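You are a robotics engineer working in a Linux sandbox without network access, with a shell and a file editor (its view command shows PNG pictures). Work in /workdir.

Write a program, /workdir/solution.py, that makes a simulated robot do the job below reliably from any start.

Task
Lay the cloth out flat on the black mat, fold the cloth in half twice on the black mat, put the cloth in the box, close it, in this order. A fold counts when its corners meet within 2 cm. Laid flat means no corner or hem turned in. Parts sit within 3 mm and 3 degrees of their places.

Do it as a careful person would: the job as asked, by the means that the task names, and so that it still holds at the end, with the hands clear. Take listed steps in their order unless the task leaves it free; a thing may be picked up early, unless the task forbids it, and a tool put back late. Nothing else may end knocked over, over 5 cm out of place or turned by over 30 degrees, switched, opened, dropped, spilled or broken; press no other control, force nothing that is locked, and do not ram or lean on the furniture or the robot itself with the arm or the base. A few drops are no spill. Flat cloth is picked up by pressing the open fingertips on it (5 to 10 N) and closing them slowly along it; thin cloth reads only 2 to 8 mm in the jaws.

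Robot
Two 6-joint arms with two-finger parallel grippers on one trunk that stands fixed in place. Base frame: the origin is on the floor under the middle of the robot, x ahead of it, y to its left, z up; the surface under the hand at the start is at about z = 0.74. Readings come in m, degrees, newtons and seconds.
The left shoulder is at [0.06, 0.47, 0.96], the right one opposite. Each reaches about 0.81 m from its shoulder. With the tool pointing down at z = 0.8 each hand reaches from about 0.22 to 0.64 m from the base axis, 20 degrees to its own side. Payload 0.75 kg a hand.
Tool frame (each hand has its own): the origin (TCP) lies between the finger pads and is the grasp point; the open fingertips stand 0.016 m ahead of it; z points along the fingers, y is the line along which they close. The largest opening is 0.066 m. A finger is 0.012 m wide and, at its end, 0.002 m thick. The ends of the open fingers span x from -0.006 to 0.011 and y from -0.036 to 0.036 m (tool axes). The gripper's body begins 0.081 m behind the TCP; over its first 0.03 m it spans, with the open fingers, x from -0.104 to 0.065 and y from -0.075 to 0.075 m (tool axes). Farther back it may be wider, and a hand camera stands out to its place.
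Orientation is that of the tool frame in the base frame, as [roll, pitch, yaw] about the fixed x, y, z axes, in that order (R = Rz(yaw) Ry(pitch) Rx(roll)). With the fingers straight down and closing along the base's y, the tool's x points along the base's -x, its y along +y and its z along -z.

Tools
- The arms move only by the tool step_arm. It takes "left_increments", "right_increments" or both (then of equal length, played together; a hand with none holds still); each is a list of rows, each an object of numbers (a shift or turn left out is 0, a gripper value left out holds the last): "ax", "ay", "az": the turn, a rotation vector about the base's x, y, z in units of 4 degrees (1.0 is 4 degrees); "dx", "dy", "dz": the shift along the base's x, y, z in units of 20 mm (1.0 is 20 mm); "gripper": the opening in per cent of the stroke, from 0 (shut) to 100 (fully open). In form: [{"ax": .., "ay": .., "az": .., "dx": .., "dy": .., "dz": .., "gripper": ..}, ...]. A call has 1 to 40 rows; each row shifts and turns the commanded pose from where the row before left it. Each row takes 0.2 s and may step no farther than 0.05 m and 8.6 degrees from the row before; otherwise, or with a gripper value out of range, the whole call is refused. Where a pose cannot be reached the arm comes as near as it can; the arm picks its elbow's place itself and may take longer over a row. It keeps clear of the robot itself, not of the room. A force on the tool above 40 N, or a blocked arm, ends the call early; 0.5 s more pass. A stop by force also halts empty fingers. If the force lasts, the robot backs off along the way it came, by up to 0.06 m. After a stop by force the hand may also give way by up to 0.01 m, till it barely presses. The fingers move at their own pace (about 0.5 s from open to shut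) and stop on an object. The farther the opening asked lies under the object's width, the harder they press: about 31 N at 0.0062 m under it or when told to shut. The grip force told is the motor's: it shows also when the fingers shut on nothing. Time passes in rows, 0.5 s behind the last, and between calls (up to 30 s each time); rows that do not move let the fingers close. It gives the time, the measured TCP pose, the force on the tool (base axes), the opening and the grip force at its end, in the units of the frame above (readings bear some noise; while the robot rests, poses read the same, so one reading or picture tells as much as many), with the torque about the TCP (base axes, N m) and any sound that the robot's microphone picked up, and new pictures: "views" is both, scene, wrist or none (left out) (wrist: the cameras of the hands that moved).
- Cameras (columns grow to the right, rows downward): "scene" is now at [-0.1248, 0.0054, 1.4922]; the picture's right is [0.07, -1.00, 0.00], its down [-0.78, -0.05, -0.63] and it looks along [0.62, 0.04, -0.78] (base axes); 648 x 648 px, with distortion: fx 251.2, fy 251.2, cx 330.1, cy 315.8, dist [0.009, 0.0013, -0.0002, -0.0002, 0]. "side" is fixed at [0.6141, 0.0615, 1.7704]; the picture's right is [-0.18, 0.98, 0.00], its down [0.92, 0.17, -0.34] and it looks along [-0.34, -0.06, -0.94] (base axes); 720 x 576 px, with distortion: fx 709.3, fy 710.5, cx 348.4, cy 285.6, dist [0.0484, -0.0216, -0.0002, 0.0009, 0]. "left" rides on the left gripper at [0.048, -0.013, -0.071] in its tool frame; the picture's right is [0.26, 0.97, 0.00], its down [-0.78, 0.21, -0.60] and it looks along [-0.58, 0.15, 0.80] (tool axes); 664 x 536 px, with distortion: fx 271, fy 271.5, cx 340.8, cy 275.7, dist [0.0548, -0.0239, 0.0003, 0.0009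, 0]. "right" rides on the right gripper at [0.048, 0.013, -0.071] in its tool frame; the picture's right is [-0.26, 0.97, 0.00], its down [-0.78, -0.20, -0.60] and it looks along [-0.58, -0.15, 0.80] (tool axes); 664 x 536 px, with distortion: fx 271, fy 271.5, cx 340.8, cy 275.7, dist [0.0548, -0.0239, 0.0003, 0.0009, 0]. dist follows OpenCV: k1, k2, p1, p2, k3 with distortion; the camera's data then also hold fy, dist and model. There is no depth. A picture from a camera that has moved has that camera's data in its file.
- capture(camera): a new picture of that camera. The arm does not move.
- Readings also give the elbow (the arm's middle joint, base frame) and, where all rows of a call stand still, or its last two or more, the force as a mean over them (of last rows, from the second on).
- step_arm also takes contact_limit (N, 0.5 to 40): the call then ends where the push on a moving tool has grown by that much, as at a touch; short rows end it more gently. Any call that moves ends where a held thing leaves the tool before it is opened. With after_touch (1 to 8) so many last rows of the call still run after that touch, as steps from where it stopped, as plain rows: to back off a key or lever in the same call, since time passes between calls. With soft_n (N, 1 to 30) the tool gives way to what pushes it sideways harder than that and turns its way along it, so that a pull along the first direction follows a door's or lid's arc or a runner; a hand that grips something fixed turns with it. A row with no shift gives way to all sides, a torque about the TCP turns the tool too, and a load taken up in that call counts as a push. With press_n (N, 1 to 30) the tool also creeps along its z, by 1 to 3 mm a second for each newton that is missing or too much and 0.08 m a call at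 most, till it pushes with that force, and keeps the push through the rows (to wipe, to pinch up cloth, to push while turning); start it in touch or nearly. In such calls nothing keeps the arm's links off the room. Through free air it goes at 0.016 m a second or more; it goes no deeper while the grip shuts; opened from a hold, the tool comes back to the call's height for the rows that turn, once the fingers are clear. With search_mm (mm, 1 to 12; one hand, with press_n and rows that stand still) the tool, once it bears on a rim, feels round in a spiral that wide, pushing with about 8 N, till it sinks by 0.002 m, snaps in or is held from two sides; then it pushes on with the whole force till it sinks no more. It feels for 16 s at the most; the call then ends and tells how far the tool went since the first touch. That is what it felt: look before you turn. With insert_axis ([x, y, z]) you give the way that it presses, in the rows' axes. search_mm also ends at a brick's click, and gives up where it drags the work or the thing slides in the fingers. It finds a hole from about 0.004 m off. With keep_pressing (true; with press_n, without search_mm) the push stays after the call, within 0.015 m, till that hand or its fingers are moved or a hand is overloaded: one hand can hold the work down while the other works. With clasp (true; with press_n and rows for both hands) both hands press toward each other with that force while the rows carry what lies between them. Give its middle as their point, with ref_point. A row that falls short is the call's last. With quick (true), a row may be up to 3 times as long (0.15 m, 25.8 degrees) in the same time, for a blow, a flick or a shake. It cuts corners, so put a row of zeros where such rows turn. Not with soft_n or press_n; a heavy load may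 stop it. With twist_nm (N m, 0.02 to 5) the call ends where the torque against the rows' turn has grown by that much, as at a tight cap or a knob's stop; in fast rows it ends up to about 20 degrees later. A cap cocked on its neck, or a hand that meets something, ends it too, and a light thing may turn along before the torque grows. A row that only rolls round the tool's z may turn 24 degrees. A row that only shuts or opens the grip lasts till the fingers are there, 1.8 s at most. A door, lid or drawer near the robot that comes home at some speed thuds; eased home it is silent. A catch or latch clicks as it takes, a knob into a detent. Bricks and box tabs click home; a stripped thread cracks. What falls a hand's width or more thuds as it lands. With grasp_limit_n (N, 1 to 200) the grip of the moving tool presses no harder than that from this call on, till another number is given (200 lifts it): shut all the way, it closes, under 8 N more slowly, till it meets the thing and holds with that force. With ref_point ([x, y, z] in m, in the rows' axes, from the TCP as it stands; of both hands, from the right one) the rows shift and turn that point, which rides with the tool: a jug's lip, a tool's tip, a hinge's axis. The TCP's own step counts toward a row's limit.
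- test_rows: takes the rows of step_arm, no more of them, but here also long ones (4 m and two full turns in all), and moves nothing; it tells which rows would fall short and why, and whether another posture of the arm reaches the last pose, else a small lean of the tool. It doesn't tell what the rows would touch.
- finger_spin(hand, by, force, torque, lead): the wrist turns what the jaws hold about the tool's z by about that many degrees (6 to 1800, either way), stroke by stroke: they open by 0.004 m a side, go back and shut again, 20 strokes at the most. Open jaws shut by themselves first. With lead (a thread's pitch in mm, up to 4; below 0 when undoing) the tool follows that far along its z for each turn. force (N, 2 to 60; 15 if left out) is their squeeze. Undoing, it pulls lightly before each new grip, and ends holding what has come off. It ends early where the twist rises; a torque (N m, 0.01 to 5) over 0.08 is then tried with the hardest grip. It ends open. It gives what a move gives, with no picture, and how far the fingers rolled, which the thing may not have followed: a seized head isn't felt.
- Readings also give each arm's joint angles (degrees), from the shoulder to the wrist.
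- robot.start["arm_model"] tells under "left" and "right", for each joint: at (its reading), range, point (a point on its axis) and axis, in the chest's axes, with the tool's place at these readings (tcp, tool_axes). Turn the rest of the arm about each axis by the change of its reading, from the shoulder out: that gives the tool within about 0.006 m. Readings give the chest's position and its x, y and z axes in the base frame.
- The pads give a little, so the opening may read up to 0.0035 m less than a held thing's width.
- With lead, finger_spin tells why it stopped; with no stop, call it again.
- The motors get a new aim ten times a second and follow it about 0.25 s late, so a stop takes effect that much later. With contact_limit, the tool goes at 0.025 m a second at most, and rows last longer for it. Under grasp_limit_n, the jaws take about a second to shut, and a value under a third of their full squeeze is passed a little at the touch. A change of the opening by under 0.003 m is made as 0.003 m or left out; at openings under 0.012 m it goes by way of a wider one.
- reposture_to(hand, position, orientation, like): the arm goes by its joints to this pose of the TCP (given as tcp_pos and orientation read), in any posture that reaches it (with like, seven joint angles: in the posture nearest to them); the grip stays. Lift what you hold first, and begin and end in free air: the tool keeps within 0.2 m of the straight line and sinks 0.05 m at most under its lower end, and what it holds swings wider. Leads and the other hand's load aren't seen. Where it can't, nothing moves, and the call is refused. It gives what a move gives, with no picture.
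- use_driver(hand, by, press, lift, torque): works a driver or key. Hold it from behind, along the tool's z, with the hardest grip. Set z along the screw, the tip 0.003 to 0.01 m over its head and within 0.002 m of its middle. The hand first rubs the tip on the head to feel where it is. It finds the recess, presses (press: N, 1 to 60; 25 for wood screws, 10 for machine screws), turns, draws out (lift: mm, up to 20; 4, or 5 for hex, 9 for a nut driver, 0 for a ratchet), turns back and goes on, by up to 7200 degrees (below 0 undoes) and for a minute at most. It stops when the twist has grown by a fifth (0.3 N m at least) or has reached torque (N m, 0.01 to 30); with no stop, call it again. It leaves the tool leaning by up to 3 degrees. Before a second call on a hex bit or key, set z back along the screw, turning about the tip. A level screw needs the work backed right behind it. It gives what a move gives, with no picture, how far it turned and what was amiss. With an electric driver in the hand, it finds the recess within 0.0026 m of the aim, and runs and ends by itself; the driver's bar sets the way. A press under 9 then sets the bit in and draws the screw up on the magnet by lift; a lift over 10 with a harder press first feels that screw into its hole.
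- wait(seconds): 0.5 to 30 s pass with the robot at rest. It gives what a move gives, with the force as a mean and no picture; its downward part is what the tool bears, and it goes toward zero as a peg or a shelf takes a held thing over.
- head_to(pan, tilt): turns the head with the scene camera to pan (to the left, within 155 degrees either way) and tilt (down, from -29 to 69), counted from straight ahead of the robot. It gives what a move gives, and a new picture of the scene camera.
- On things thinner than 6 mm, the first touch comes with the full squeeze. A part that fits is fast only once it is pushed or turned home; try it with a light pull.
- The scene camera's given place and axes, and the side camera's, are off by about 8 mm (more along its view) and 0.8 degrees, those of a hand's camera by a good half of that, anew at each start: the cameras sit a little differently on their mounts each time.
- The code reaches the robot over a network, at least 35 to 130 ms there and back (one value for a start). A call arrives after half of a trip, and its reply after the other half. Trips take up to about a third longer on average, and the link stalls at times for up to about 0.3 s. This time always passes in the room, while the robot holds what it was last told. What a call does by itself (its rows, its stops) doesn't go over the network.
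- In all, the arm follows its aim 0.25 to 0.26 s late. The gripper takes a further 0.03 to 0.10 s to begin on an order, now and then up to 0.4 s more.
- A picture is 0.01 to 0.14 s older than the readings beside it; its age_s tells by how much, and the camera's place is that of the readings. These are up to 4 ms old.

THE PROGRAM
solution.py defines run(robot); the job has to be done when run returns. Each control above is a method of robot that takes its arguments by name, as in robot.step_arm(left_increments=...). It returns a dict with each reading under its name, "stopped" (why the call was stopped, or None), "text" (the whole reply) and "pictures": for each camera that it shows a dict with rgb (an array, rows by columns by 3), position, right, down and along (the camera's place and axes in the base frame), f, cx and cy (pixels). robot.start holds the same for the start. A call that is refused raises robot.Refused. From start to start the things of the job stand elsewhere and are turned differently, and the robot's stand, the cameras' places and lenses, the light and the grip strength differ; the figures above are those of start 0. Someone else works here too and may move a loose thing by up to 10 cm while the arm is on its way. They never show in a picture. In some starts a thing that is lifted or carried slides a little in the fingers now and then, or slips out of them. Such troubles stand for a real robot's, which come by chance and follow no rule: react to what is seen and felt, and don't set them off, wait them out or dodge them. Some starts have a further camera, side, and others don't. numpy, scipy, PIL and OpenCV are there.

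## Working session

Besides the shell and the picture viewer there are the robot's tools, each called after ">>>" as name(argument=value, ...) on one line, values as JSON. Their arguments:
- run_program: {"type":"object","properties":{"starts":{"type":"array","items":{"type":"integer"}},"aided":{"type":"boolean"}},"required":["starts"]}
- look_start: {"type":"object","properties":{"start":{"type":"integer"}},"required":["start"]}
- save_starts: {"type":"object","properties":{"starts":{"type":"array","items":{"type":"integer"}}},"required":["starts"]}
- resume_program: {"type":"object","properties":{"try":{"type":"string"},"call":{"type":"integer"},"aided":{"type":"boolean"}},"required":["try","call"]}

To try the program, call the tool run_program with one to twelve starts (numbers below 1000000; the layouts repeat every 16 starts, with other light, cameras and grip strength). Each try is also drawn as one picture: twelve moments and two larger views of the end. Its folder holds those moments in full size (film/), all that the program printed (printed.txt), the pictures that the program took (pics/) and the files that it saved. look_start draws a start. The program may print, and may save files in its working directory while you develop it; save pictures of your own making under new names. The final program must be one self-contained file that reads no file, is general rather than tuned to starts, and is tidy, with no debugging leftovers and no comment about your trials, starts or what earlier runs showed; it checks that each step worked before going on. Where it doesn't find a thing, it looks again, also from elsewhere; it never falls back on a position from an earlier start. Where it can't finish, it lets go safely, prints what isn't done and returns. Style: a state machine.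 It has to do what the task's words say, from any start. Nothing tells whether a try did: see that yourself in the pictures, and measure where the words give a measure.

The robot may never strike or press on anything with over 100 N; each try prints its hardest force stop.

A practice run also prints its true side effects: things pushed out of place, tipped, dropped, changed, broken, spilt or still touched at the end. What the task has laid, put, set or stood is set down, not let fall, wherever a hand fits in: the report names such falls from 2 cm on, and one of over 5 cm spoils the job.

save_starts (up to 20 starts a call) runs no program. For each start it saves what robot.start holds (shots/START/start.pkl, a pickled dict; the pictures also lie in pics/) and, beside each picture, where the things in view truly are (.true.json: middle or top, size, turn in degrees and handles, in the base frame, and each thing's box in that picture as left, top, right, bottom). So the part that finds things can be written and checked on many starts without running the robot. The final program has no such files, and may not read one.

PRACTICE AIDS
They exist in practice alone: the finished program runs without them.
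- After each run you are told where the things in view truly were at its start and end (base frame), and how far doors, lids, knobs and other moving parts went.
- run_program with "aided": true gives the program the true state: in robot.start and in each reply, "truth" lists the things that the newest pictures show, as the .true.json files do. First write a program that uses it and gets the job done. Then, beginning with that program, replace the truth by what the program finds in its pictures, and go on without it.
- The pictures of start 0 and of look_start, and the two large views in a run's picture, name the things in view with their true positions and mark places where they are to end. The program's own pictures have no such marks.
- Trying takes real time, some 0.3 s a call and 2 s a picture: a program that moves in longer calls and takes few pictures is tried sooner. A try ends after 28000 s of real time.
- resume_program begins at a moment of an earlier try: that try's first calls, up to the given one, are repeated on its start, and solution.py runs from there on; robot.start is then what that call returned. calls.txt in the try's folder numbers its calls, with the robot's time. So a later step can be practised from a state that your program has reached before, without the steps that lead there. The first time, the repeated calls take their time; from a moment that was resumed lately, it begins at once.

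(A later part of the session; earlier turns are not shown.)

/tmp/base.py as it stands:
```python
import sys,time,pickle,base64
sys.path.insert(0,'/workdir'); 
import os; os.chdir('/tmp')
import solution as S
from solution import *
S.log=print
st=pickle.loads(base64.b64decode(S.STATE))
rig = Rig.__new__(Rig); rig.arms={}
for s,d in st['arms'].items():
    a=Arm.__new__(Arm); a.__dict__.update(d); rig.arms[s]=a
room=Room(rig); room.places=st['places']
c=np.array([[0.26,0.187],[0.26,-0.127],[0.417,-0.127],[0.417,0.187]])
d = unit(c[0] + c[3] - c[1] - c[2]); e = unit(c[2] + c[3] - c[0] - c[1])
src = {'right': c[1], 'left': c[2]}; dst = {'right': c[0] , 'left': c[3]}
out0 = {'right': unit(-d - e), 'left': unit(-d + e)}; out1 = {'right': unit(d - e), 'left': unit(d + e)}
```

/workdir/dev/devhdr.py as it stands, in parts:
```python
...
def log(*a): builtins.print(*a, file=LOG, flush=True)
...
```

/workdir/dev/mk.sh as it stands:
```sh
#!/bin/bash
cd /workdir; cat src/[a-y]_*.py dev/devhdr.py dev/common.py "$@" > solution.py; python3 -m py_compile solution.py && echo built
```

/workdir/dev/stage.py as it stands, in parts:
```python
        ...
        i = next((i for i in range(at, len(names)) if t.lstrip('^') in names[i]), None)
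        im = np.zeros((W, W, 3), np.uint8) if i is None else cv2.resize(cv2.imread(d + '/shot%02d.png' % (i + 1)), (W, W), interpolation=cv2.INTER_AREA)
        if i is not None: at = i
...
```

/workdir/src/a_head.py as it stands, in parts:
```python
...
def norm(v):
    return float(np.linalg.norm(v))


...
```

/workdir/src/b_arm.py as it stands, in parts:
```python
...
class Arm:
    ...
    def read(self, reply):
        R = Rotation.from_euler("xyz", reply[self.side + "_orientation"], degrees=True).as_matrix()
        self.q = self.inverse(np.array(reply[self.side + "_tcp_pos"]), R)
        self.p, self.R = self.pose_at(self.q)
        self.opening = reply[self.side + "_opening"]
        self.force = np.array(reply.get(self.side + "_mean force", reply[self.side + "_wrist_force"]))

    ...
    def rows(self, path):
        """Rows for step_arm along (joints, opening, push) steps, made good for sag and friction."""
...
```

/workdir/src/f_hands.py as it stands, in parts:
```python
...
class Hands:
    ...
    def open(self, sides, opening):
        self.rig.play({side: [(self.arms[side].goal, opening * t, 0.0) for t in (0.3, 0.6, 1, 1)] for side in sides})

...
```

```bash
cd /workdir && ls -d --time-style=+%H:%M -l runs/0[6-9]* | awk '{print $6,$7}' | tr '\n' ' ' | fold -w 220; echo; ls dev; nproc; cat dev/mkm.sh dev/base.py
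```

```text
08:58 runs/060_start0 09:02 runs/061_start0 09:14 runs/062_start13 09:27 runs/063_start24 09:31 runs/064_start13 09:37 runs/065_start13 09:41 runs/066_start13 09:49 runs/067_start13 09:52 runs/068_start13 09:58 runs/069_
start13 10:07 runs/070_start13 10:16 runs/071_start13 10:20 runs/072_start0 10:19 runs/072_start13 10:19 runs/072_start24 10:19 runs/072_start7 10:27 runs/073_start13 11:05 runs/074_start32 11:05 runs/074_start34 11:03 r
uns/074_start35 11:08 runs/074_start36 11:10 runs/074_start37 11:02 runs/074_start38 11:08 runs/074_start39 11:06 runs/074_start41 11:09 runs/074_start42 11:05 runs/074_start43 11:08 runs/074_start45 11:08 runs/074_start
46 11:42 runs/075_start32 11:54 runs/076_start32 12:05 runs/077_start32 12:17 runs/078_start32 12:59 runs/079_start48 13:04 runs/079_start49 12:59 runs/079_start50 12:59 runs/079_start51 13:01 runs/079_start52 13:05 runs
/079_start53 13:01 runs/079_start54 13:02 runs/079_start55 13:00 runs/079_start57 12:58 runs/079_start58 13:09 runs/079_start59 12:57 runs/079_start61 13:36 runs/080_start48 13:45 runs/081_start48 14:00 runs/082_start48 
14:08 runs/083_start48 14:20 runs/084_start48 15:55 runs/085_start64 15:55 runs/085_start65 15:55 runs/085_start66 15:55 runs/085_start67 15:55 runs/085_start68 15:55 runs/085_start69 15:55 runs/085_start70 15:55 runs/08
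5_start74 15:55 runs/085_start75 15:55 runs/085_start76 15:55 runs/085_start78 15:55 runs/085_start79 16:14 runs/088_start48 16:24 runs/089_start48 16:28 runs/090_start48 16:30 runs/091_start48 16:50 runs/092_start48 17:
12 runs/093_start80 17:09 runs/093_start81 17:20 runs/093_start82 17:17 runs/093_start83 17:16 runs/093_start84 17:09 runs/093_start85 17:10 runs/093_start86 17:10 runs/093_start87 17:11 runs/093_start88 17:30 runs/093_s
tart89 17:18 runs/093_start90 17:15 runs/093_start91 18:15 runs/094_start81 19:06 runs/095_start100 19:14 runs/095_start101 19:11 runs/095_start102 19:05 runs/095_start103 19:13 runs/095_start92 18:50 runs/095_start93 19
:10 runs/095_start94 19:07 runs/095_start95 19:08 runs/095_start96 19:06 runs/095_start97 19:10 runs/095_start98 19:07 runs/095_start99 20:17 runs/096_start104 20:18 runs/096_start105 19:53 runs/096_start106 20:18 runs/0
96_start107 20:19 runs/096_start108 20:01 runs/096_start109 20:19 runs/096_start110 19:55 runs/096_start111 20:17 runs/096_start112 20:18 runs/096_start113 20:18 runs/096_start114 20:11 runs/096_start115 
_state.py
base.py
brief.py
cal1.py
cal2.py
cal3.py
common.py
corn.py
cyc.py
devhdr.py
e1.py
e10.py
e11.py
e12.py
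e13.py
e14.py
e15.py
e16.py
e17.py
e18.py
e19.py
e2.py
e20.py
e21.py
e22.py
e23.py
e24.py
e25.py
e26.py
e27.py
e28.py
e29.py
e3.py
e30.py
e31.py
e32.py
e33.py
e34.py
e35.py
e36.py
e37.py
e38.py
e39.py
e4.py
e40.py
e41.py
e42.py
e43.py
e44.py
e45.py
e46.py
e47.py
e48.py
e49.py
e5.py
e50.py
e51.py
e52.py
e53.py
e54.py
e55.py
e56.py
e57.py
e58.py
e6.py
e7.py
e8.py
e9.py
ear.py
final.sh
fitcoll.py
fitcoll2.py
flat.py
flips.py
fold.py
fr.py
fr2.py
full.py
hdr.py
hems.py
iron.py
kin.py
lab.py
laid.py
last.sh
lg
lib0.py
miss.py
mk.sh
mkm.sh
mkr.sh
mock.py
mont.py
obs.py
off.py
pick.py
pk.py
replay.py
res
s.py
sh.py
sh2.py
sh3.py
sh4.py
sh5.py
stage.py
stages.py
t.py
t_box.py
t_cal.py
t_cal2.py
t_cal3.py
t_col.py
t_fr.py
t_geo.py
t_handle.py
t_model.py
t_reach.py
tuck.py
tuck2.py
tuck3.py
u.py
v.py
w.py
x.py
y.py
y2.py
y3.py
z.py
2
#!/bin/bash
# mkm.sh "RUN:TAG RUN:TAG" files...
cd /workdir; list=$1; shift
python3 - <<P
import base64,pickle,re
S={}
for it in "$list".split():
    run,tag=it.split(':'); b=open('runs/%s/%s.pkl'%(run,tag),'rb').read(); t=pickle.loads(b)['t']; S[it]=(t,base64.b64encode(b).decode())
    print(it,[l.split()[0] for l in open('runs/%s/calls.txt'%run) if re.search(r'\b%s\b'%re.escape('%.1f'%t),l[:60])])
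open('dev/_state.py','w').write('STATES=%r\n'%S)
P
dev/mk.sh dev/_state.py "$@"
def setup(robot, resume=False):
    global JOB, rig, room, L, E, H, S, M, F, EXTRA
    if resume: rig, room, EXTRA = load_state(robot)
    else: rig = Rig(robot); room = Room(rig)
    JOB = L = Lab(rig, room)
    E = Eyes(rig, room); H = Hands(rig, room); S = Spreader(rig, room, E, H); M = Mover(rig, room, E); F = Folder(rig, room, H)

def clear():
    for _ in range(5):
        if square(room.places['lid'], BOX_HALF)[:, 1].max() < -0.30: break
        M.move_lid('right', [np.array([0.36, -0.47, 90.0 * k]) for k in range(4)]); rig.park(); E.watch(rig.look('scene'))
    for _ in range(4):
        if square(room.places['box'], BOX_HALF)[:, 1].min() > 0.225: break
        M.slide_box(np.array([0.41, 0.39])); rig.park(); E.watch(rig.look('scene'))
    log('CLEARED', room.places, L.get('box lid'), L.get('cloth box'))

import traceback
def guard(f, *a):
    try: return f(*a)
    except Trouble as e:
        log('TROUBLE', f.__name__, e); H.let_go(SIDES)

def look(text):
    L.text = text; o = E.cloth(); sq = Square(o); return o, sq

def spread4(text):
    oc = L.oc; k = np.argsort(oc[:, 2]); m = oc[:, :2].mean(0)
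    log('RESULT', text, 'max %.0f' % (1000 * max(norm(a - b) for a in oc for b in oc)), ' '.join('c%d(%.0f,%.0f,%.0f)' % (i, *(1000 * (oc[i, :2] - m)), 1000 * (oc[i, 2] - TABLE)) for i in range(4)), 'top', L.t and L.t['top_z'], 'open', L.t and L.t['lies_open'])

def job_at(robot):
    global JOB, EXTRA
    rig, room, EXTRA = load_state(robot)
    job = Job.__new__(Job); real = Rig, Room
    globals().update(Rig=lambda r: rig, Room=lambda r: room); job.__init__(robot); globals().update(Rig=real[0], Room=real[1])
    JOB = Lab(rig, room); job.home = EXTRA.get('home'); job.spreader.held = EXTRA.get('held', [])
    return job

def finish(job, state):
    try: job.run(state)
    except SystemExit: log('TIME')
    except Exception: log(traceback.format_exc())
    log('END t=%.0f' % job.rig.reply['time'], {k: v for k, v in job.visits.items() if v})
```

```bash
cd /workdir && for n in 30 31 32 33 34 35 36 37 38 39 40 41 42 43 44 45 46 47 48; do echo "--- e$n $(date -r dev/e$n.py +%H:%M) $(wc -l < dev/e$n.py)"; grep -E "^def |^    def |\"\"\"|#" dev/e$n.py | head -6 | cut -c1-170; done
```

```text
--- e30 06:10 4
def run(robot):
--- e31 06:04 17
def trial(L, side, g, force, text, lift=0.04):
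def run(robot):
--- e32 06:22 8
def run(robot):
--- e33 06:33 17
def run(robot):
    def pinch(self, grips, lift=0.03):
--- e34 06:42 27
def setup(robot):
def clear():
def run(robot):
--- e35 07:03 26
def run(robot):
--- e36 07:22 9
def run(robot):
--- e37 07:48 53
def guard(f, *a):
def look(text):
def cloth_part(rnd):
    def true_state(k):
def run(robot):
--- e38 08:58 27
def run(robot):
    def row(a, b):
    def rand_R(k, c): return leaned(hand_axes(room.natural(k, c, None) + rnd.uniform(-140, 140)), direction(rnd.uniform(0, 360)), rnd.uniform(0, 20))
--- e39 09:04 4
def run(robot):
--- e40 09:50 35
def wide(side, text):
def twice(outline, square, OVERLAP=0.007, BACK=0.011, ROCK=30, W=0.052, STRETCH=0.004):
def run(robot):
--- e41 09:42 21
def run(robot):
    def pairs():
--- e42 09:54 36
def wide(side, text):
def twice(outline, square, BACK=0.020, LEAN=28, W=0.052, STRETCH=0.004):
    def at(inset): return with_tip(at_height(hem + line * inset, TABLE + 0.004), hand_axes(heading(along), LEAN))
    def rep(text): log(text, ((hands.tip('left')[:2] - hem) @ np.c_[line, along] * 1000).round(1), round(1000 * (hands.tip('left')[2] - TABLE), 1), rig.arms['left'].openi
def run(robot):
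--- e43 10:03 48
def wide(side, text):
def scoop(grip, force=5.0):
def twice(outline, square, BITE=0.028, BEHIND=0.014, W=0.052):
def run(robot):
--- e44 10:22 50
def wide(side, text):
def twice(outline, square, BACK=0.020, LEAN=18, W=0.052, HEEL=0.004):
    def at(inset, side=0.0): return at_height(hem + line * inset + along * side, TABLE + 0.002) - R @ heel, R
    def where():
    def rep(text): log(text, (where() * 1000).round(1), rig.arms['left'].opening, rig.arms['left'].force); wide('left', text)
    def touch(inset):
--- e45 10:17 27
def run(robot):
    def move(goals):
--- e46 11:22 31
def tips(text):
def finger(side, p, out):
def run(robot):
--- e47 11:47 30
def go(sq, ks, mode, way, flip=False):
    """ks: left, right corner"""
def run(robot):
--- e48 11:57 42
def iron(sq, ks, force=3.0, start=0.065):
    """ks: left corner, right corner of one diagonal"""
def flip(sq, ks, way):
def run(robot):
```

```bash
cd /workdir && cat runs/096_start114/shots.txt | cat -n | sed -n 1,30p; cat dev/pick.py
```

```text
     1	1 spread 0.27
     2	2 spread 0.54
     3	3 spread 0.91
     4	laid
     5	4 spread 0.95
     6	laid
     7	5 spread 0.98
     8	laid
     9	6 spread 0.99
    10	ironed
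    11	hang
    12	7 check_strip 0.51
    13	layers 1
    14	first
    15	again
    16	back
    17	crest
    18	held
    19	hang
    20	8 check_packet 0.27
    21	9 spread 0.27
    22	10 spread 0.32
    23	11 spread 0.50
    24	12 spread 0.58
    25	13 spread 0.97
    26	laid
    27	14 spread 0.99
    28	ironed
    29	15 spread 0.95
    30	laid
"""pick.py W COLS NAMES... : NAMES like 074_start32:12,13"""
import sys,cv2,numpy as np,glob
W=int(sys.argv[1]); C=int(sys.argv[2]); ims=[]
for a in sys.argv[3:]:
    d,ks=a.split(':'); fs=sorted(glob.glob('/workdir/runs/%s*/shot*.png'%d))
    for k in ks.split(','):
        im=cv2.resize(cv2.imread(fs[int(k)-1] if int(k)>0 else fs[int(k)]),(W,W),interpolation=cv2.INTER_AREA); cv2.putText(im,d[-2:]+':'+k,(3,W-6),0,0.5,(255,255,255),1); ims.append(im)
while len(ims)%C: ims.append(np.zeros_like(ims[0]))
cv2.imwrite('/workdir/view/m.png',np.vstack([np.hstack(ims[i:i+C]) for i in range(0,len(ims),C)]))
```

```bash
cd /workdir && cat > dev/hemshots.py <<'P'
"""hemshots.py W RUN:n ... : the n-th take_hems of a run, one row each"""
import sys,cv2,numpy as np,glob
W=int(sys.argv[1]); rows=[]
for a in sys.argv[2:]:
    r,n=a.split(':'); d=glob.glob('/workdir/runs/%s'%r.replace('_','_start'))[0]
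    T=open(d+'/shots.txt').read().split('\n'); k=[i for i,t in enumerate(T) if t=='first'][int(n)-1]
    idx=[k-1,k,k+2,k+3,k+4]+[i for i in range(k+5,min(k+8,len(T))) if T[i]=='hang' or 'check_packet' in T[i]]
    ims=[]
    for i in idx[:7]:
        im=cv2.imread(d+'/shot%02d.png'%(i+1))
        if i<=k+4: im=im[60:480,90:510]
        im=cv2.resize(im,(W,W),interpolation=cv2.INTER_AREA); cv2.putText(im,a+' '+T[i],(3,W-6),0,0.5,(255,255,255),1); ims.append(im)
    while len(ims)<7: ims.append(np.zeros_like(ims[0]))
    rows.append(np.hstack(ims))
cv2.imwrite('/workdir/view/m.png',np.vstack(rows))
P
python3 dev/hemshots.py 285 096_114:1 096_110:1 096_108:1 096_107:1 096_111:1 096_104:1
```

```text
(no output)
```

View /workdir/view/m.png

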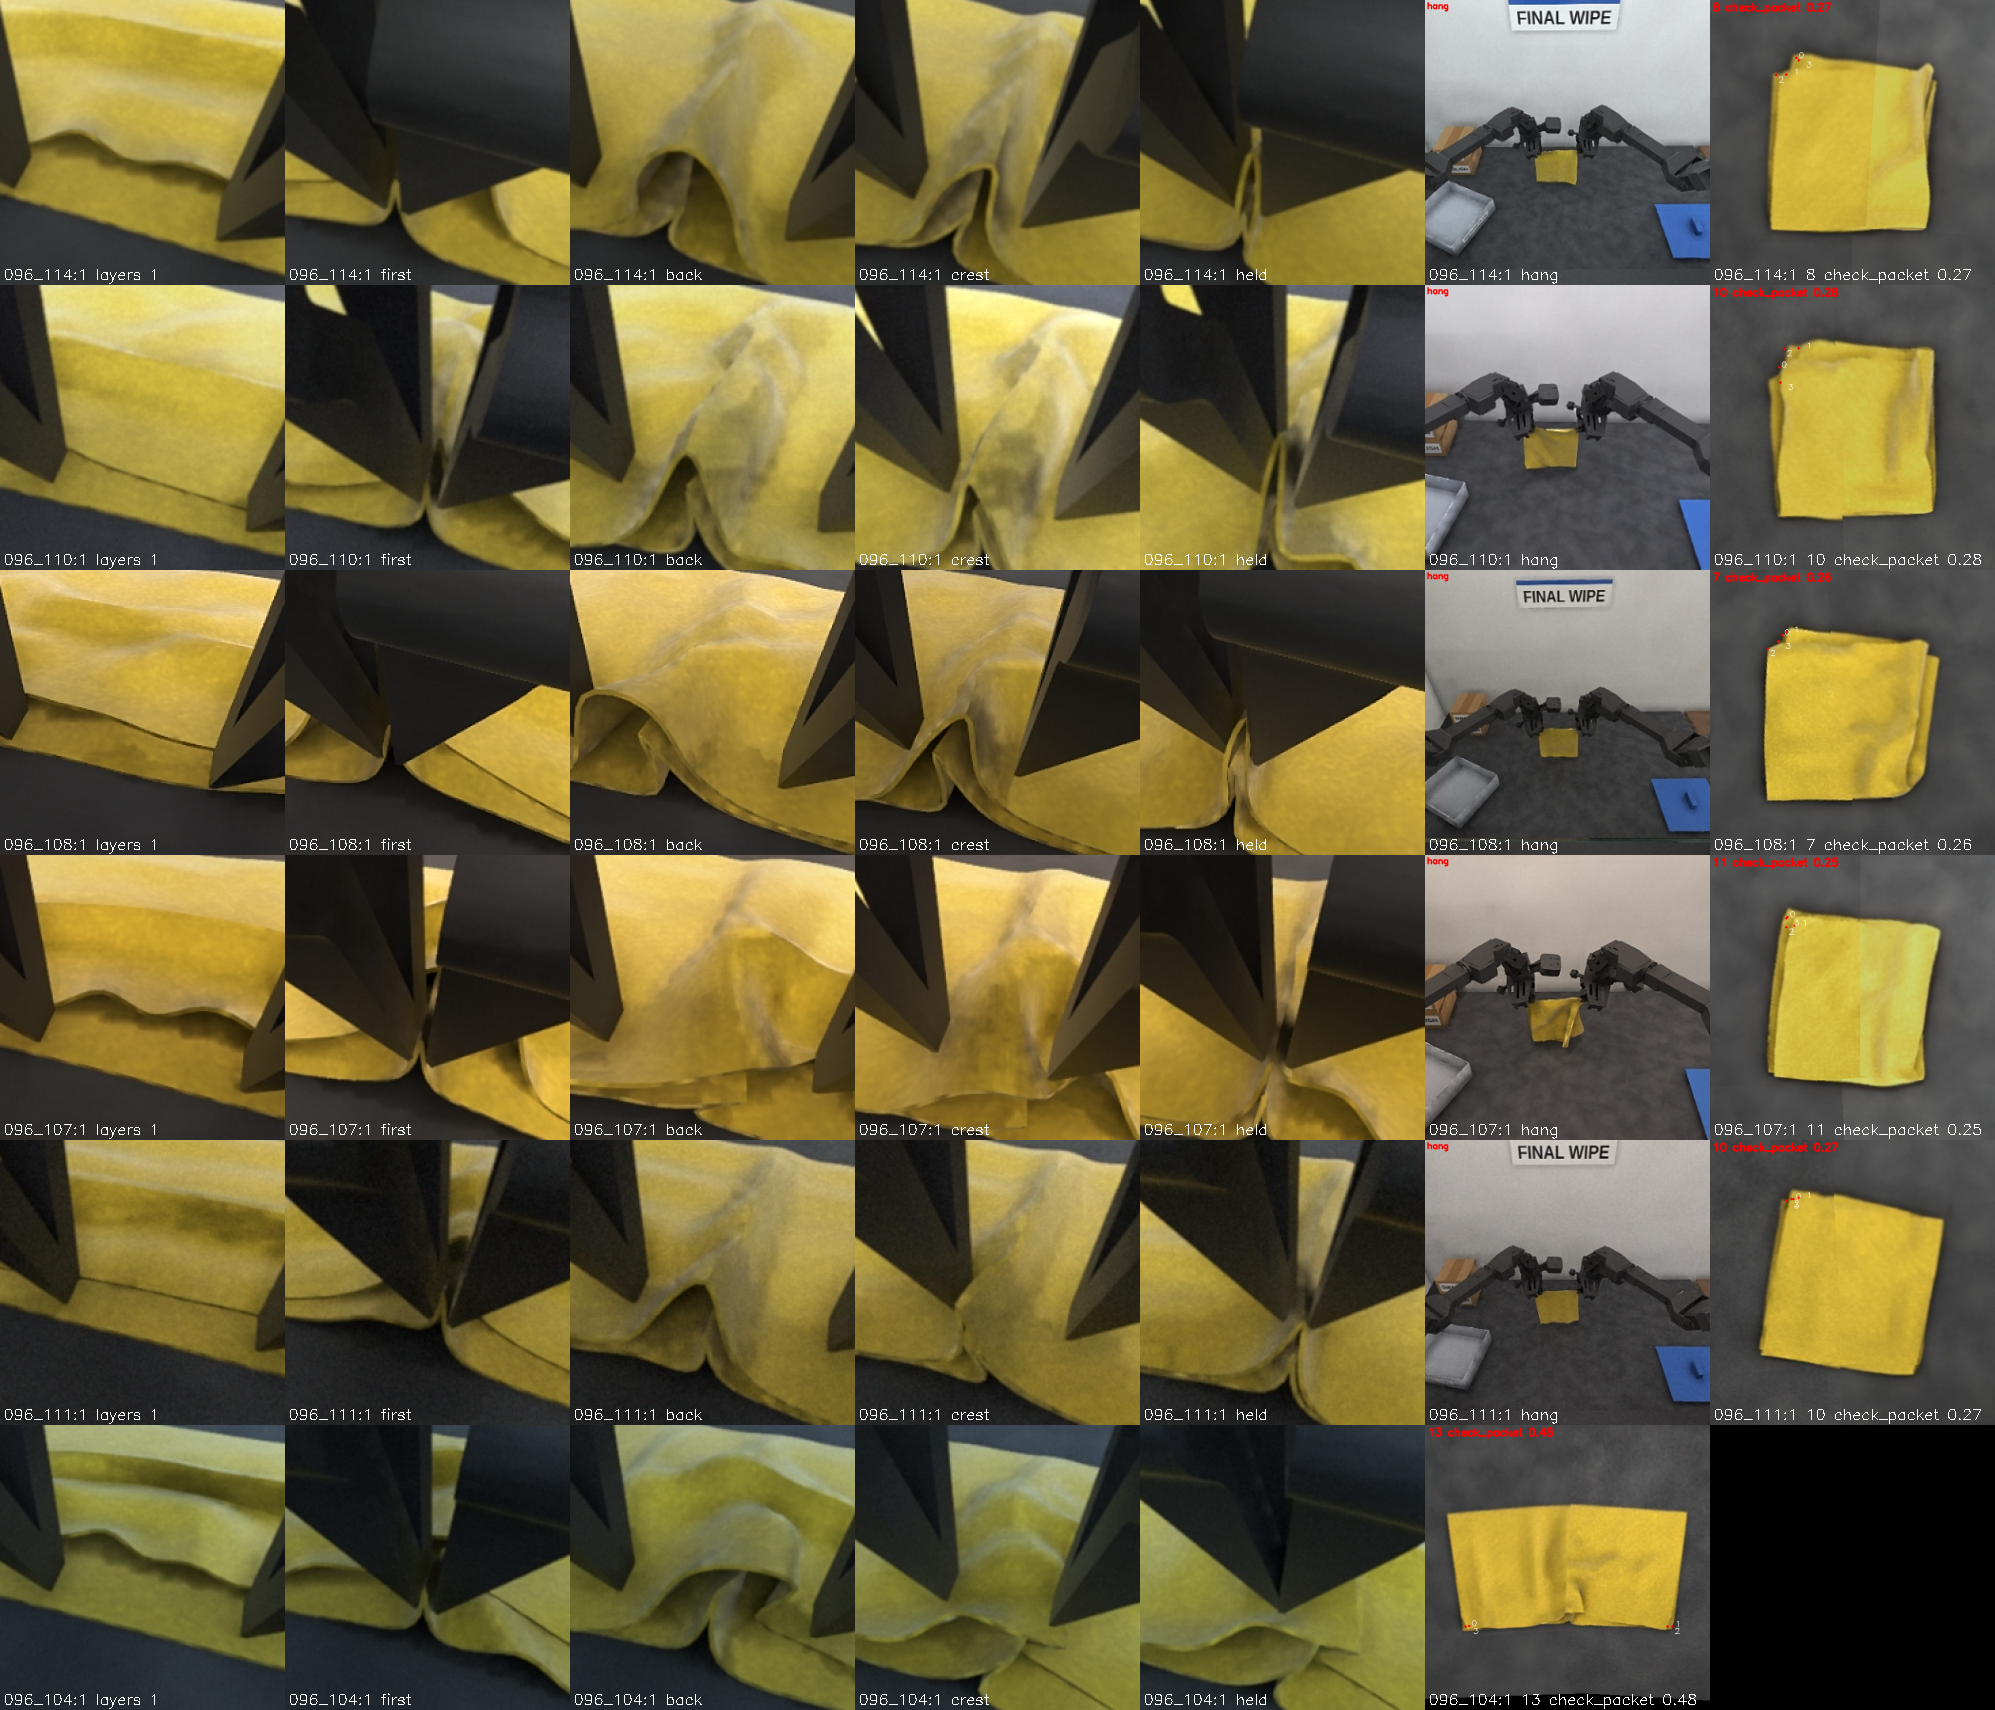

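```bash
cd /workdir && cat dev/e42.py dev/e44.py; for r in 064 065 066 067 068 069 070 071 073; do echo "=== $r"; grep -E "RESULT|TRUTH (laid|hang)|HEMS" runs/${r}_*/log.txt | cut -c1-200 | head -8; done
```

```text
def wide(side, text):
    v = rig.look(side); shot(v.rgb[100:400, 190:490, ::-1][::-1, ::-1].repeat(2, 0).repeat(2, 1), text)

def twice(outline, square, BACK=0.020, LEAN=28, W=0.052, STRETCH=0.004):
    hands = H
    along = unit(square.corners[0] + square.corners[3] - square.corners[1] - square.corners[2]); line = -across(along)
    depths = (outline.rim[np.abs((outline.rim - square.middle) @ along) < 0.03] - square.middle) @ line
    hem, fold = (square.middle + line * np.median(part) for part in (depths[depths < 0], depths[depths > 0]))
    def at(inset): return with_tip(at_height(hem + line * inset, TABLE + 0.004), hand_axes(heading(along), LEAN))
    def rep(text): log(text, ((hands.tip('left')[:2] - hem) @ np.c_[line, along] * 1000).round(1), round(1000 * (hands.tip('left')[2] - TABLE), 1), rig.arms['left'].opening); wide('left', text)
    rig.park(['right'])
    hands.approach([Grip('left', at(0.016), None, W, 0)])
    hands.touch_down({'left': at(0.016)}, 5.0); rep('down')
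    hands.shove({'left': line * BACK}, 5.0); hands.touch_down({'left': at(0)}, 5.0, settle=False); rep('shoved'); L.truth('shoved')
    rig.go({'left': raised(hands.pose('left'), 0.014)})
    hands.touch_down({'left': at(0.010)}); rep('on lower')
    rights = [g for g in room.grips('right', fold - line * 0.006, heading(along), W) if rig.spaces([at(0.032), raised(at(0.032), 0.015)], [raised(g.pose, z) for z in (0, 0.015)]).min() > 0.0]
    right = rights[0]; log('right', right.closing, lean_of(right.pose), rig.spaces([at(0.032), raised(at(0.032), 0.015)], [raised(right.pose, z) for z in (0, 0.015)]))
    rig.swing({"right": raised(moved(right.pose, -along * 0.10), 0.06)}, W, rest=0); rig.follow({"right": [raised(moved(right.pose, -along * 0.07), 0.025), raised(right.pose, 0.02)]}, rest=0)
    hands.touch_down({'right': right.pose})
    hands.shut(SIDES); rep('ridge'); L.truth('ridge'); log('openings', [rig.arms[k].opening for k in SIDES])
    rig.go({'left': raised(hands.pose('left'), 0.004)}); rig.go({'left': raised(at(0.010), 0.010)}, opening=0.026, rest=2); rep('open')
    hands.touch_down({'left': at(0.030)}, 5.0); rep('on upper')
    hands.shove({'left': -line * (BACK - 0.004)}, 5.0); hands.touch_down({'left': at(0)}, 5.0, settle=False); rep('back'); L.truth('back')
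    hands.shut(['left'], (0.5, 0.0)); rep('shut')
    hands.keep_going({k: [raised(hands.pose(k), 0.025)] for k in SIDES}, step=0.01)
    log('PINCH', [rig.arms[k].opening for k in SIDES]); wide('left', 'held'); L.truth('held')
    if not all(map(hands.holds, SIDES)): hands.let_go(SIDES); return False
    F.STRETCH = STRETCH
    F.lay(np.array([(hem[0] + fold[0]) / 2, 0.10]), direction(-90.0), F.COURSE2, 180.0)
    return True

def run(robot):
    setup(robot, True)
    o, sq = look('fold1')
    if guard(twice, o, sq): o, sq = look('fold2'); spread4('fold2'); save_state(rig, room, 'f2')
def wide(side, text):
    v = rig.look(side); shot(v.rgb[100:400, 190:490, ::-1][::-1, ::-1].repeat(2, 0).repeat(2, 1), text)

def twice(outline, square, BACK=0.020, LEAN=18, W=0.052, HEEL=0.004):
    hands = H
    along = unit(square.corners[0] + square.corners[3] - square.corners[1] - square.corners[2]); line = -across(along)
    depths = (outline.rim[np.abs((outline.rim - square.middle) @ along) < 0.03] - square.middle) @ line
    hem, fold = (square.middle + line * np.median(part) for part in (depths[depths < 0], depths[depths > 0]))
    R = hand_axes(heading(along), LEAN); heel = np.array([0.008, 0, TIP])
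    def at(inset, side=0.0): return at_height(hem + line * inset + along * side, TABLE + 0.002) - R @ heel, R
    def where():
        p = rig.arms['left'].p + rig.arms['left'].R @ heel
        return np.r_[(p[:2] - hem) @ np.c_[line, along], p[2] - TABLE]
    def rep(text): log(text, (where() * 1000).round(1), rig.arms['left'].opening, rig.arms['left'].force); wide('left', text)
    def touch(inset):
        off = np.zeros(2)
        for _ in range(3):
            hands.touch_down({'left': at(inset - off[0], -off[1])})
            miss = where()[:2] - [inset, 0]
            log('  miss', miss * 1000); off += 0.5 * miss
            if abs(miss[0]) < 0.0016 and abs(miss[1]) < 0.003 or _ == 2: break
            rig.go({'left': raised(hands.pose('left'), 0.03)})
    rig.park(['right'])
    hands.approach([Grip('left', at(0.012), None, W, 0)])
    touch(-0.006); rep('mat'); rig.go({'left': raised(hands.pose('left'), 0.03)})
    hands.touch_down({'left': at(0.012)}); rep('upper')
    hands.press(['left'], 6.0)
    hands.shove({'left': line * BACK}, 6.0); hands.press(['left'], 6.0); rep('shoved'); L.truth('shoved')
    rig.go({'left': raised(hands.pose('left'), 0.03)})
    touch(HEEL); rep('on lower')
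    hands.shut(['left'], (0.8, 0.55)); rep('half'); hands.shut(['left'], (0.5, 0.0)); rep('shut')
    hands.keep_going({'left': [raised(hands.pose('left'), 0.012)]}, step=0.01); rep('held'); L.truth('held')
    if not hands.holds('left'): hands.let_go(['left']); return False
    tip = at_height(hem + line * 0.008, TABLE + 0.012)
    lefts = [Grip('left', with_tip(tip, hand_axes(heading(along), lean)), heading(along), 0, lean * 0.4) for lean in range(LEAN, 46, 3)]
    lefts = [g for g in lefts if rig.arms['left'].margin(*g.pose) > 3 and room.clearance(*g.pose) > 0.008]
    left, right = room.together(lefts, room.grips('right', fold - line * 0.006, heading(along), W), 0.016)
    log('leans', lean_of(left.pose), lean_of(right.pose), right.closing, rig.spaces([left.pose], [raised(right.pose, z) for z in (0, 0.02)]))
    hands.keep_going({'left': [left.pose]}, step=0.01)
    rig.swing({"right": raised(moved(right.pose, -along * 0.10), 0.06)}, W, rest=0); rig.follow({"right": [raised(moved(right.pose, -along * 0.07), 0.035), raised(right.pose, 0.025)]}, rest=0)
    ok = hands.pinch([right], tries=3)
    log('PINCH', [rig.arms[k].opening for k in SIDES], ((hands.tip('right')[:2] - fold) @ np.c_[line, along] * 1000).round(1)); wide('right', 'held'); L.truth('held')
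    if not all(map(hands.holds, SIDES)): hands.let_go(SIDES); return False
    F.lay(np.array([(hem[0] + fold[0]) / 2, 0.10]), direction(-90.0), F.COURSE2, 180.0)
    return True

def run(robot):
    setup(robot, True)
    o, sq = look('fold1')
    if guard(twice, o, sq): o, sq = look('fold2'); spread4('fold2'); save_state(rig, room, 'f2')
=== 064
TRUTH hang [[0.3, 0.101, 0.92], [0.435, 0.101, 0.931]] t=424 open 0.14 top 0.934 sides [163, 49, 51, 79] max 163 [[0.412, 0.077, 0.741], [0.363, 0.071, 0.741], [0.322, 0.096, 0.759], [0.274, 0.12, 0.8
TRUTH laid [([0.302, -0.102, 0.756], 0.0019), ([0.432, -0.099, 0.75], 0.0019)] t=432 open 0.32 top 0.782 sides [169, 70, 62, 45] max 169 [[0.431, 0.09, 0.741], [0.363, 0.073, 0.741], [0.306, 0.049, 0.
RESULT fold2 max 169 c0(86,33,1) c1(17,18,1) c2(-40,-7,10) c3(-64,-44,1) top 0.777 open 0.33
=== 065
=== 066
TRUTH hang [[0.294, 0.098, 0.917], [0.441, 0.099, 0.921]] t=431 open 0.13 top 0.93 sides [56, 66, 32, 64] max 80 [[0.383, 0.061, 0.746], [0.44, 0.028, 0.741], [0.411, 0.041, 0.741], [0.418, 0.105, 0.7
TRUTH laid [([0.293, -0.101, 0.758], 0.0), ([0.436, -0.099, 0.749], 0.0019)] t=439 open 0.19 top 0.783 sides [41, 66, 20, 40] max 66 [[0.377, 0.046, 0.749], [0.44, 0.028, 0.741], [0.42, 0.026, 0.741],
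RESULT fold2 max 65 c0(-34,5,10) c1(28,-14,1) c2(8,-16,1) c3(-1,25,7) top 0.783 open 0.19
=== 067
=== 068
=== 069
=== 070
TRUTH hang [[0.299, 0.102, 0.908], [0.433, 0.103, 0.925]] t=447 open 0.17 top 0.937 sides [148, 36, 114, 74] max 179 [[0.393, 0.068, 0.741], [0.416, 0.04, 0.741], [0.312, 0.067, 0.778], [0.269, 0.123,
TRUTH laid [([0.299, -0.101, 0.758], 0.0019), ([0.432, -0.097, 0.751], 0.0019)] t=454 open 0.3 top 0.775 sides [149, 40, 150, 25] max 153 [[0.403, 0.076, 0.748], [0.416, 0.039, 0.741], [0.273, -0.005,
RESULT fold2 max 151 c0(64,42,8) c1(76,5,1) c2(-66,-35,14) c3(-74,-11,7) top 0.774 open 0.32
=== 071
=== 073
TRUTH hang [[0.293, 0.099, 0.92], [0.44, 0.098, 0.92]] t=459 open 0.06 top 0.933 sides [13, 5, 8, 13] max 15 [[0.29, 0.091, 0.775], [0.285, 0.089, 0.774], [0.287, 0.085, 0.781], [0.288, 0.097, 0.786]]
TRUTH laid [([0.294, -0.098, 0.753], 0.0026), ([0.441, -0.097, 0.756], 0.0037)] t=467 open 0.23 top 0.772 sides [6, 4, 4, 5] max 6 [[0.286, 0.035, 0.745], [0.284, 0.032, 0.744], [0.288, 0.032, 0.742],
RESULT fold2 max 6 c0(-0,3,5) c1(-2,0,4) c2(2,0,2) c3(1,-3,6) top 0.762 open 0.25
```

```bash
cd /workdir && for n in 49 50 51 52 53 54 55 56 57 58; do echo "--- e$n $(date -r dev/e$n.py +%H:%M)"; cat dev/e$n.py | cut -c1-200 | head -24; done | head -170
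```

```text
--- e49 12:07
def run(robot):
    setup(robot, True)
    o, sq = look('flat'); corner_report(o, sq, 'start')
    for ks in ((0, 2), (3, 1)): guard(H.iron, {s: (sq.corners[k], sq.outward[k]) for s, k in zip(SIDES, ks)})
    o, sq = look('ironed'); corner_report(o, sq, 'ironed'); save_state(rig, room, 'ironed')
    guard(F.once, sq); o, sq = look('strip'); save_state(rig, room, 'strip')
    guard(F.twice, o, sq); o, sq = look('packet'); spread4('packet'); save_state(rig, room, 'packet')
    guard(H.iron, {'left': (sq.corners[0], sq.outward[0])}, 0.055, 0.0); L.truth('ironed'); spread4('ironed')
--- e50 13:16
def run(robot):
    setup(robot, True)
    o, sq = look('strip')
    guard(F.twice, o, sq); o, sq = look('packet'); spread4('packet'); save_state(rig, room, 'packet')
--- e51 13:50
import os, random
def variant(n):
    for i in range(1000):
        try:
            os.mkdir('/tmp/var_%s_%d' % (TAG, i)); log('VARIANT', i, i % n); return i % n
        except FileExistsError: pass
        except Exception as e:
            log('VARIANT random', e); return random.randrange(n)
TAG = 'e51'
def run(robot):
    setup(robot, True); log('WALL', _time.time())
    if variant(2):
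        Folder.CREST, Folder.BACK = 0.009, 0.008
        Folder.STOW_WAY = ((-0.125, 1.04), (-0.125, 0.995), (-0.09, 0.965), (-0.04, 0.935), (0.02, 0.88), (0.07, 0.82), (0.10, 0.78), (0.12, 0.762), (0.125, 0.757))
    o, sq = look('strip')
    guard(F.twice, o, sq); o, sq = look('packet'); spread4('packet'); save_state(rig, room, 'packet')
    E.find('box', 'left'); guard(F.stow, sq); E.contents(); spread4('box'); log('WALL', _time.time())
--- e52 14:10
import os, random
def variant(n):
    for i in range(1000):
        try:
            os.mkdir('/tmp/var_%s_%d' % (TAG, i)); log('VARIANT', i, i % n); return i % n
        except FileExistsError: pass
TAG = 'e52'
def run(robot):
    setup(robot, True)
    if variant(2):
        Folder.SQUEEZE = False; Folder.OPENING = 0.046
    o, sq = look('strip')
    guard(F.twice, o, sq); o, sq = look('packet'); spread4('packet'); save_state(rig, room, 'packet')
    if sq.share < 0.35: guard(F.stow, sq); E.contents(); spread4('box')
--- e53 16:04
def low(text, A):
    ims = []
    for side, roll in (('right', 0.0), ('left', 0.0)):
        rig.park([OTHER[side]])
        pose = E.viewpoint(side, at_height(A, TABLE + 0.01), 0.2, roll, least=16)
        if pose:
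            v = E.views_from({side: pose})[0]; u = v.project(at_height(A, TABLE + 0.01))[0].astype(int)
            shot(cv2.resize(v.rgb[max(0, u[1] - 100):u[1] + 100, u[0] - 100:u[0] + 100, ::-1], (600, 600), interpolation=cv2.INTER_CUBIC), text + side)

def by_ear(F, lean=25.0):
    hands, box = H, room.places['box']
    grip = room.grips('left', F.ear, 0.0, 0.036, height=TABLE + 0.006)[0]
    log('GRIP', grip.closing, lean_of(grip.pose))
    rig.park(['right']); hands.approach([grip]); rig.settle({'left': grip.pose}, step=0.008, contact=False); L.wide('left', 'over')
    hands.shut(['left'], 0.0); hands.keep_going({'left': [raised(hands.pose('left'), 0.012)]}, step=0.01)
    L.truth('taken %s' % rig.arms['left'].opening); L.wide('left', 'taken')
    if not hands.holds('left'): hands.let_go(['left']); return
    here, first = hands.tip('left')[:2], hands.closing('left')
    for into in sorted((direction(box[2] + 45.0 + 90.0 * k) for k in range(4)), key=lambda into: -into @ direction(200.0)):
        last = first + wrap(heading(into) - 180.0)
        way = [(at_height(here + direction(45.0) * back, z), first, np.array([-lean * t, 0, 0])) for back, z, t in ((0.005, 0.80, 0.3), (0.05, 0.90, 0.7), (0.10, 0.98, 1), (0.10, 1.04, 1))]
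        way += [(at_height(box[:2] + into * gone, z), last, at_height(into, 0.0) * lean * min(1.0, (z - 0.74) / 0.12)) for gone, z in F.STOW_WAY]
        try: route = hands.plan({'left': way}, 0.014, without=('inside',))
        except Trouble: continue
--- e54 16:18
def low(text, A):
    ims = []
    for side, roll in (('right', 0.0), ('left', 0.0)):
        rig.park([OTHER[side]])
        pose = E.viewpoint(side, at_height(A, TABLE + 0.01), 0.2, roll, least=16)
        if pose:
            v = E.views_from({side: pose})[0]; u = v.project(at_height(A, TABLE + 0.01))[0].astype(int)
            shot(cv2.resize(v.rgb[max(0, u[1] - 100):u[1] + 100, u[0] - 100:u[0] + 100, ::-1], (600, 600), interpolation=cv2.INTER_CUBIC), text + side)

def by_ear(F, lean=25.0):
    hands, box = H, room.places['box']
    rig.park(['right'])
    for inset in (0.012, 0.018):
        grip = room.grips('left', F.ear + [0.002, inset], 0.0, 0.036, height=TABLE + 0.005)[0]
        grip.pose = with_tip(tip_of(grip.pose), turn([0, -10.0, 0]) @ grip.pose[1])
        log('GRIP', grip.closing, lean_of(grip.pose))
        hands.approach([grip]); rig.settle({'left': grip.pose}, step=0.008, contact=False); L.wide('left', 'over'); log('AT', hands.tip('left'))
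        hands.shut(['left'], 0.0); L.wide('left', 'shut'); hands.keep_going({'left': [raised(hands.pose('left'), 0.012)]}, step=0.01)
        L.truth('taken %s' % rig.arms['left'].opening); L.wide('left', 'taken')
        if hands.holds('left'): break
        hands.let_go(['left'])
    else: return
    here, first = hands.tip('left')[:2], hands.closing('left')
    for into in sorted((direction(box[2] + 45.0 + 90.0 * k) for k in range(4)), key=lambda into: -into @ direction(200.0)):
--- e55 16:26
def by_spine(F, o, sq):
    hands, box = H, room.places['box']
    along = unit(sq.corners[0] - sq.corners[1]); inward = -across(along)
    edge = o.nearest((sq.corners[0] + sq.corners[1]) / 2)
    rig.park(['right'])
    for inset, tilt, h in ((0.014, 12.0, 0.005), (0.016, 6.0, 0.003)):
        grip = room.grips('left', edge + inward * inset, heading(inward), 0.040, height=TABLE + h)[0]
        grip.pose = with_tip(tip_of(grip.pose), turn(at_height(along, 0) * -tilt) @ grip.pose[1])
        log('GRIP', grip.closing, lean_of(grip.pose), tip_of(grip.pose))
        hands.approach([grip]); rig.settle({'left': grip.pose}, step=0.008, contact=False); L.wide('left', 'over'); log('AT', hands.tip('left'))
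        hands.shut(['left'], 0.0); L.wide('left', 'shut'); hands.keep_going({'left': [raised(hands.pose('left'), 0.012)]}, step=0.01)
        L.truth('taken %s' % rig.arms['left'].opening); L.wide('left', 'taken')
        if hands.holds('left'): break
        hands.let_go(['left'])
    else: return
    here, first = hands.tip('left')[:2], hands.closing('left')
    WAY = ((-0.125, 0.99), (-0.125, 0.945), (-0.06, 0.925), (-0.03, 0.885), (0.02, 0.84), (0.055, 0.79), (0.072, 0.762))
    for into in sorted((direction(box[2] + 90.0 * k) for k in range(4)), key=lambda into: into @ inward):
        last = first + wrap(heading(into) - heading(-inward))
        way = [(at_height(here + inward * back, z), first) for back, z in ((0.008, 0.79), (0.04, 0.85), (0.10, 0.90), (0.12, 0.99))]
        way += [(at_height(box[:2] + into * gone, z), last) for gone, z in WAY]
        try: route = hands.plan({'left': way}, 0.014, without=('inside',))
        except Trouble: continue
        log('INTO', heading(into))
--- e56 16:28
def take_ear(F, side='left'):
    hands = H
    rig.park([OTHER[side]])
    for inset in (0.012, 0.018):
        grip = room.grips(side, F.ear + [0.002, inset], 0.0, 0.036, height=TABLE + 0.005)[0]
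        grip.pose = with_tip(tip_of(grip.pose), turn([0, -10.0, 0]) @ grip.pose[1])
        hands.approach([grip]); rig.settle({side: grip.pose}, step=0.008, contact=False); log('AT', hands.tip(side), grip.closing)
        hands.shut([side], 0.0); hands.keep_going({side: [raised(hands.pose(side), 0.012)]}, step=0.01)
        L.truth('taken %s' % rig.arms[side].opening)
        if hands.holds(side): return True
        hands.let_go([side])

def low_drag(F):
    hands, box = H, room.places['box']
    if not take_ear(F): return
    here, first = hands.tip('left')[:2], hands.closing('left')
    tail = here + direction(45.0) * 0.17
    def at(angle, r, z): return (at_height(tail + direction(angle) * r, z), first + angle - 225.0)
    legs = [[at(225, 0.165, 0.785), at(215, 0.163, 0.80), at(190, 0.168, 0.80), at(165, 0.173, 0.80), at(140, 0.172, 0.82), at(115, 0.168, 0.84), at(90, 0.172, 0.84)],
            [((0.45, 0.30, 0.835), first - 140.0), ((0.435, 0.37, 0.83), first - 132.0)],
            [((0.39, 0.43, 0.825), first - 115.0)],
            [((0.35, 0.46, 0.81), first - 100.0), ((0.347, 0.455, 0.765), first - 97.0)]]
    for leg in legs:
        hands.carry({'left': leg}, 0.014, without=('inside',)); L.truth('way %s' % rig.arms['left'].opening); spread4('way'); L.side_shot('way') if leg is legs[0] else L.box_side('way')
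--- e57 16:45

def run(robot):
    job = job_at(robot); job.folder.ear = EXTRA['ear']; job.folder.tail = np.array([0.45, 0.08]); job.home = np.array([0.42, 0.29, -4.0])
    Folder.WAY_IN = 103.0; Job.BOX_ASIDE[2] = 58.0
    def stop():
        job.eyes.contents(); raise SystemExit
    job.fetch_lid = stop
    finish(job, 'check_packet')
--- e58 17:59
def run(robot):
    job = job_at(robot); F = job.folder; F.tail = np.array([0.45, 0.08])
    def stop(): raise SystemExit
    job.return_box = stop; job.spread = stop
    JOB.wide('right', 'before'); F.raise_ear(); JOB.wide('right', 'ear'); job.hands.let_go(SIDES)
    finish(job, 'check_packet')
```

```bash
cd /workdir && cat > dev/arch.py <<'P'
import sys,re,glob,json,numpy as np,cv2
def corners(l): return np.array(json.loads(l[l.index('[['):]))
items=[]; key=sys.argv[1]
for d in sorted(sum([glob.glob('runs/%s_*'%n) for n in sys.argv[2:]],[])):
    L=open(d+'/log.txt').read().split('\n'); T=open(d+'/shots.txt').read().split('\n'); ks=[i for i,t in enumerate(T) if t==key]; n=0
    for i,l in enumerate(L):
        if l.startswith('== fold_twice'):
            j=next((k for k in range(i+1,len(L)) if L[k].startswith('== check_packet')),len(L))
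            if not any('HEMS' in x for x in L[i:j]): continue
            k=ks[n]; n+=1
            c0=corners(next(x for x in L[i::-1] if x.startswith('TRUTH look')))
            left=np.argsort(-c0[:,1])[:2]; right=np.argsort(-c0[:,1])[2:]
            o=[*left[np.argsort(c0[left,2])],*right[np.argsort(c0[right,2])]]
            g=lambda key,a=i,b=j:next((corners(x)[o] for x in L[a:b] if x.startswith('TRUTH '+key)),None)
            hang,look=g('hang'),g('look',j,j+6); h=[x for x in L[i:j] if 'HEMS' in x][0].split()[-1]
            if hang is None:
                if float(h)>0: continue
                e=99; t='miss'
            else:
                x=1000*look[:,0]; e=(abs(x[0]-x[1])+abs(x[2]-x[3]))/2; t='e%.0f sp%.0f'%(e,1000*max(np.linalg.norm((a-b)[:2]) for a in look for b in look))
            im=cv2.resize(cv2.imread(d+'/shot%02d.png'%(k+1))[60:480,90:510],(245,245),interpolation=cv2.INTER_AREA)
            cv2.putText(im,d.split('start')[1]+' '+t+' H'+h[3:],(3,238),0,0.5,(255,255,255),1); items.append((e,im))
items.sort(key=lambda t:t[0]); ims=[t[1] for t in items]
while len(ims)%8: ims.append(np.zeros_like(ims[0]))
cv2.imwrite('view/m.png',np.vstack([np.hstack(ims[i:i+8]) for i in range(0,len(ims),8)]))
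P
python3 dev/arch.py back 093 095 096
```

```text
(no output)
```

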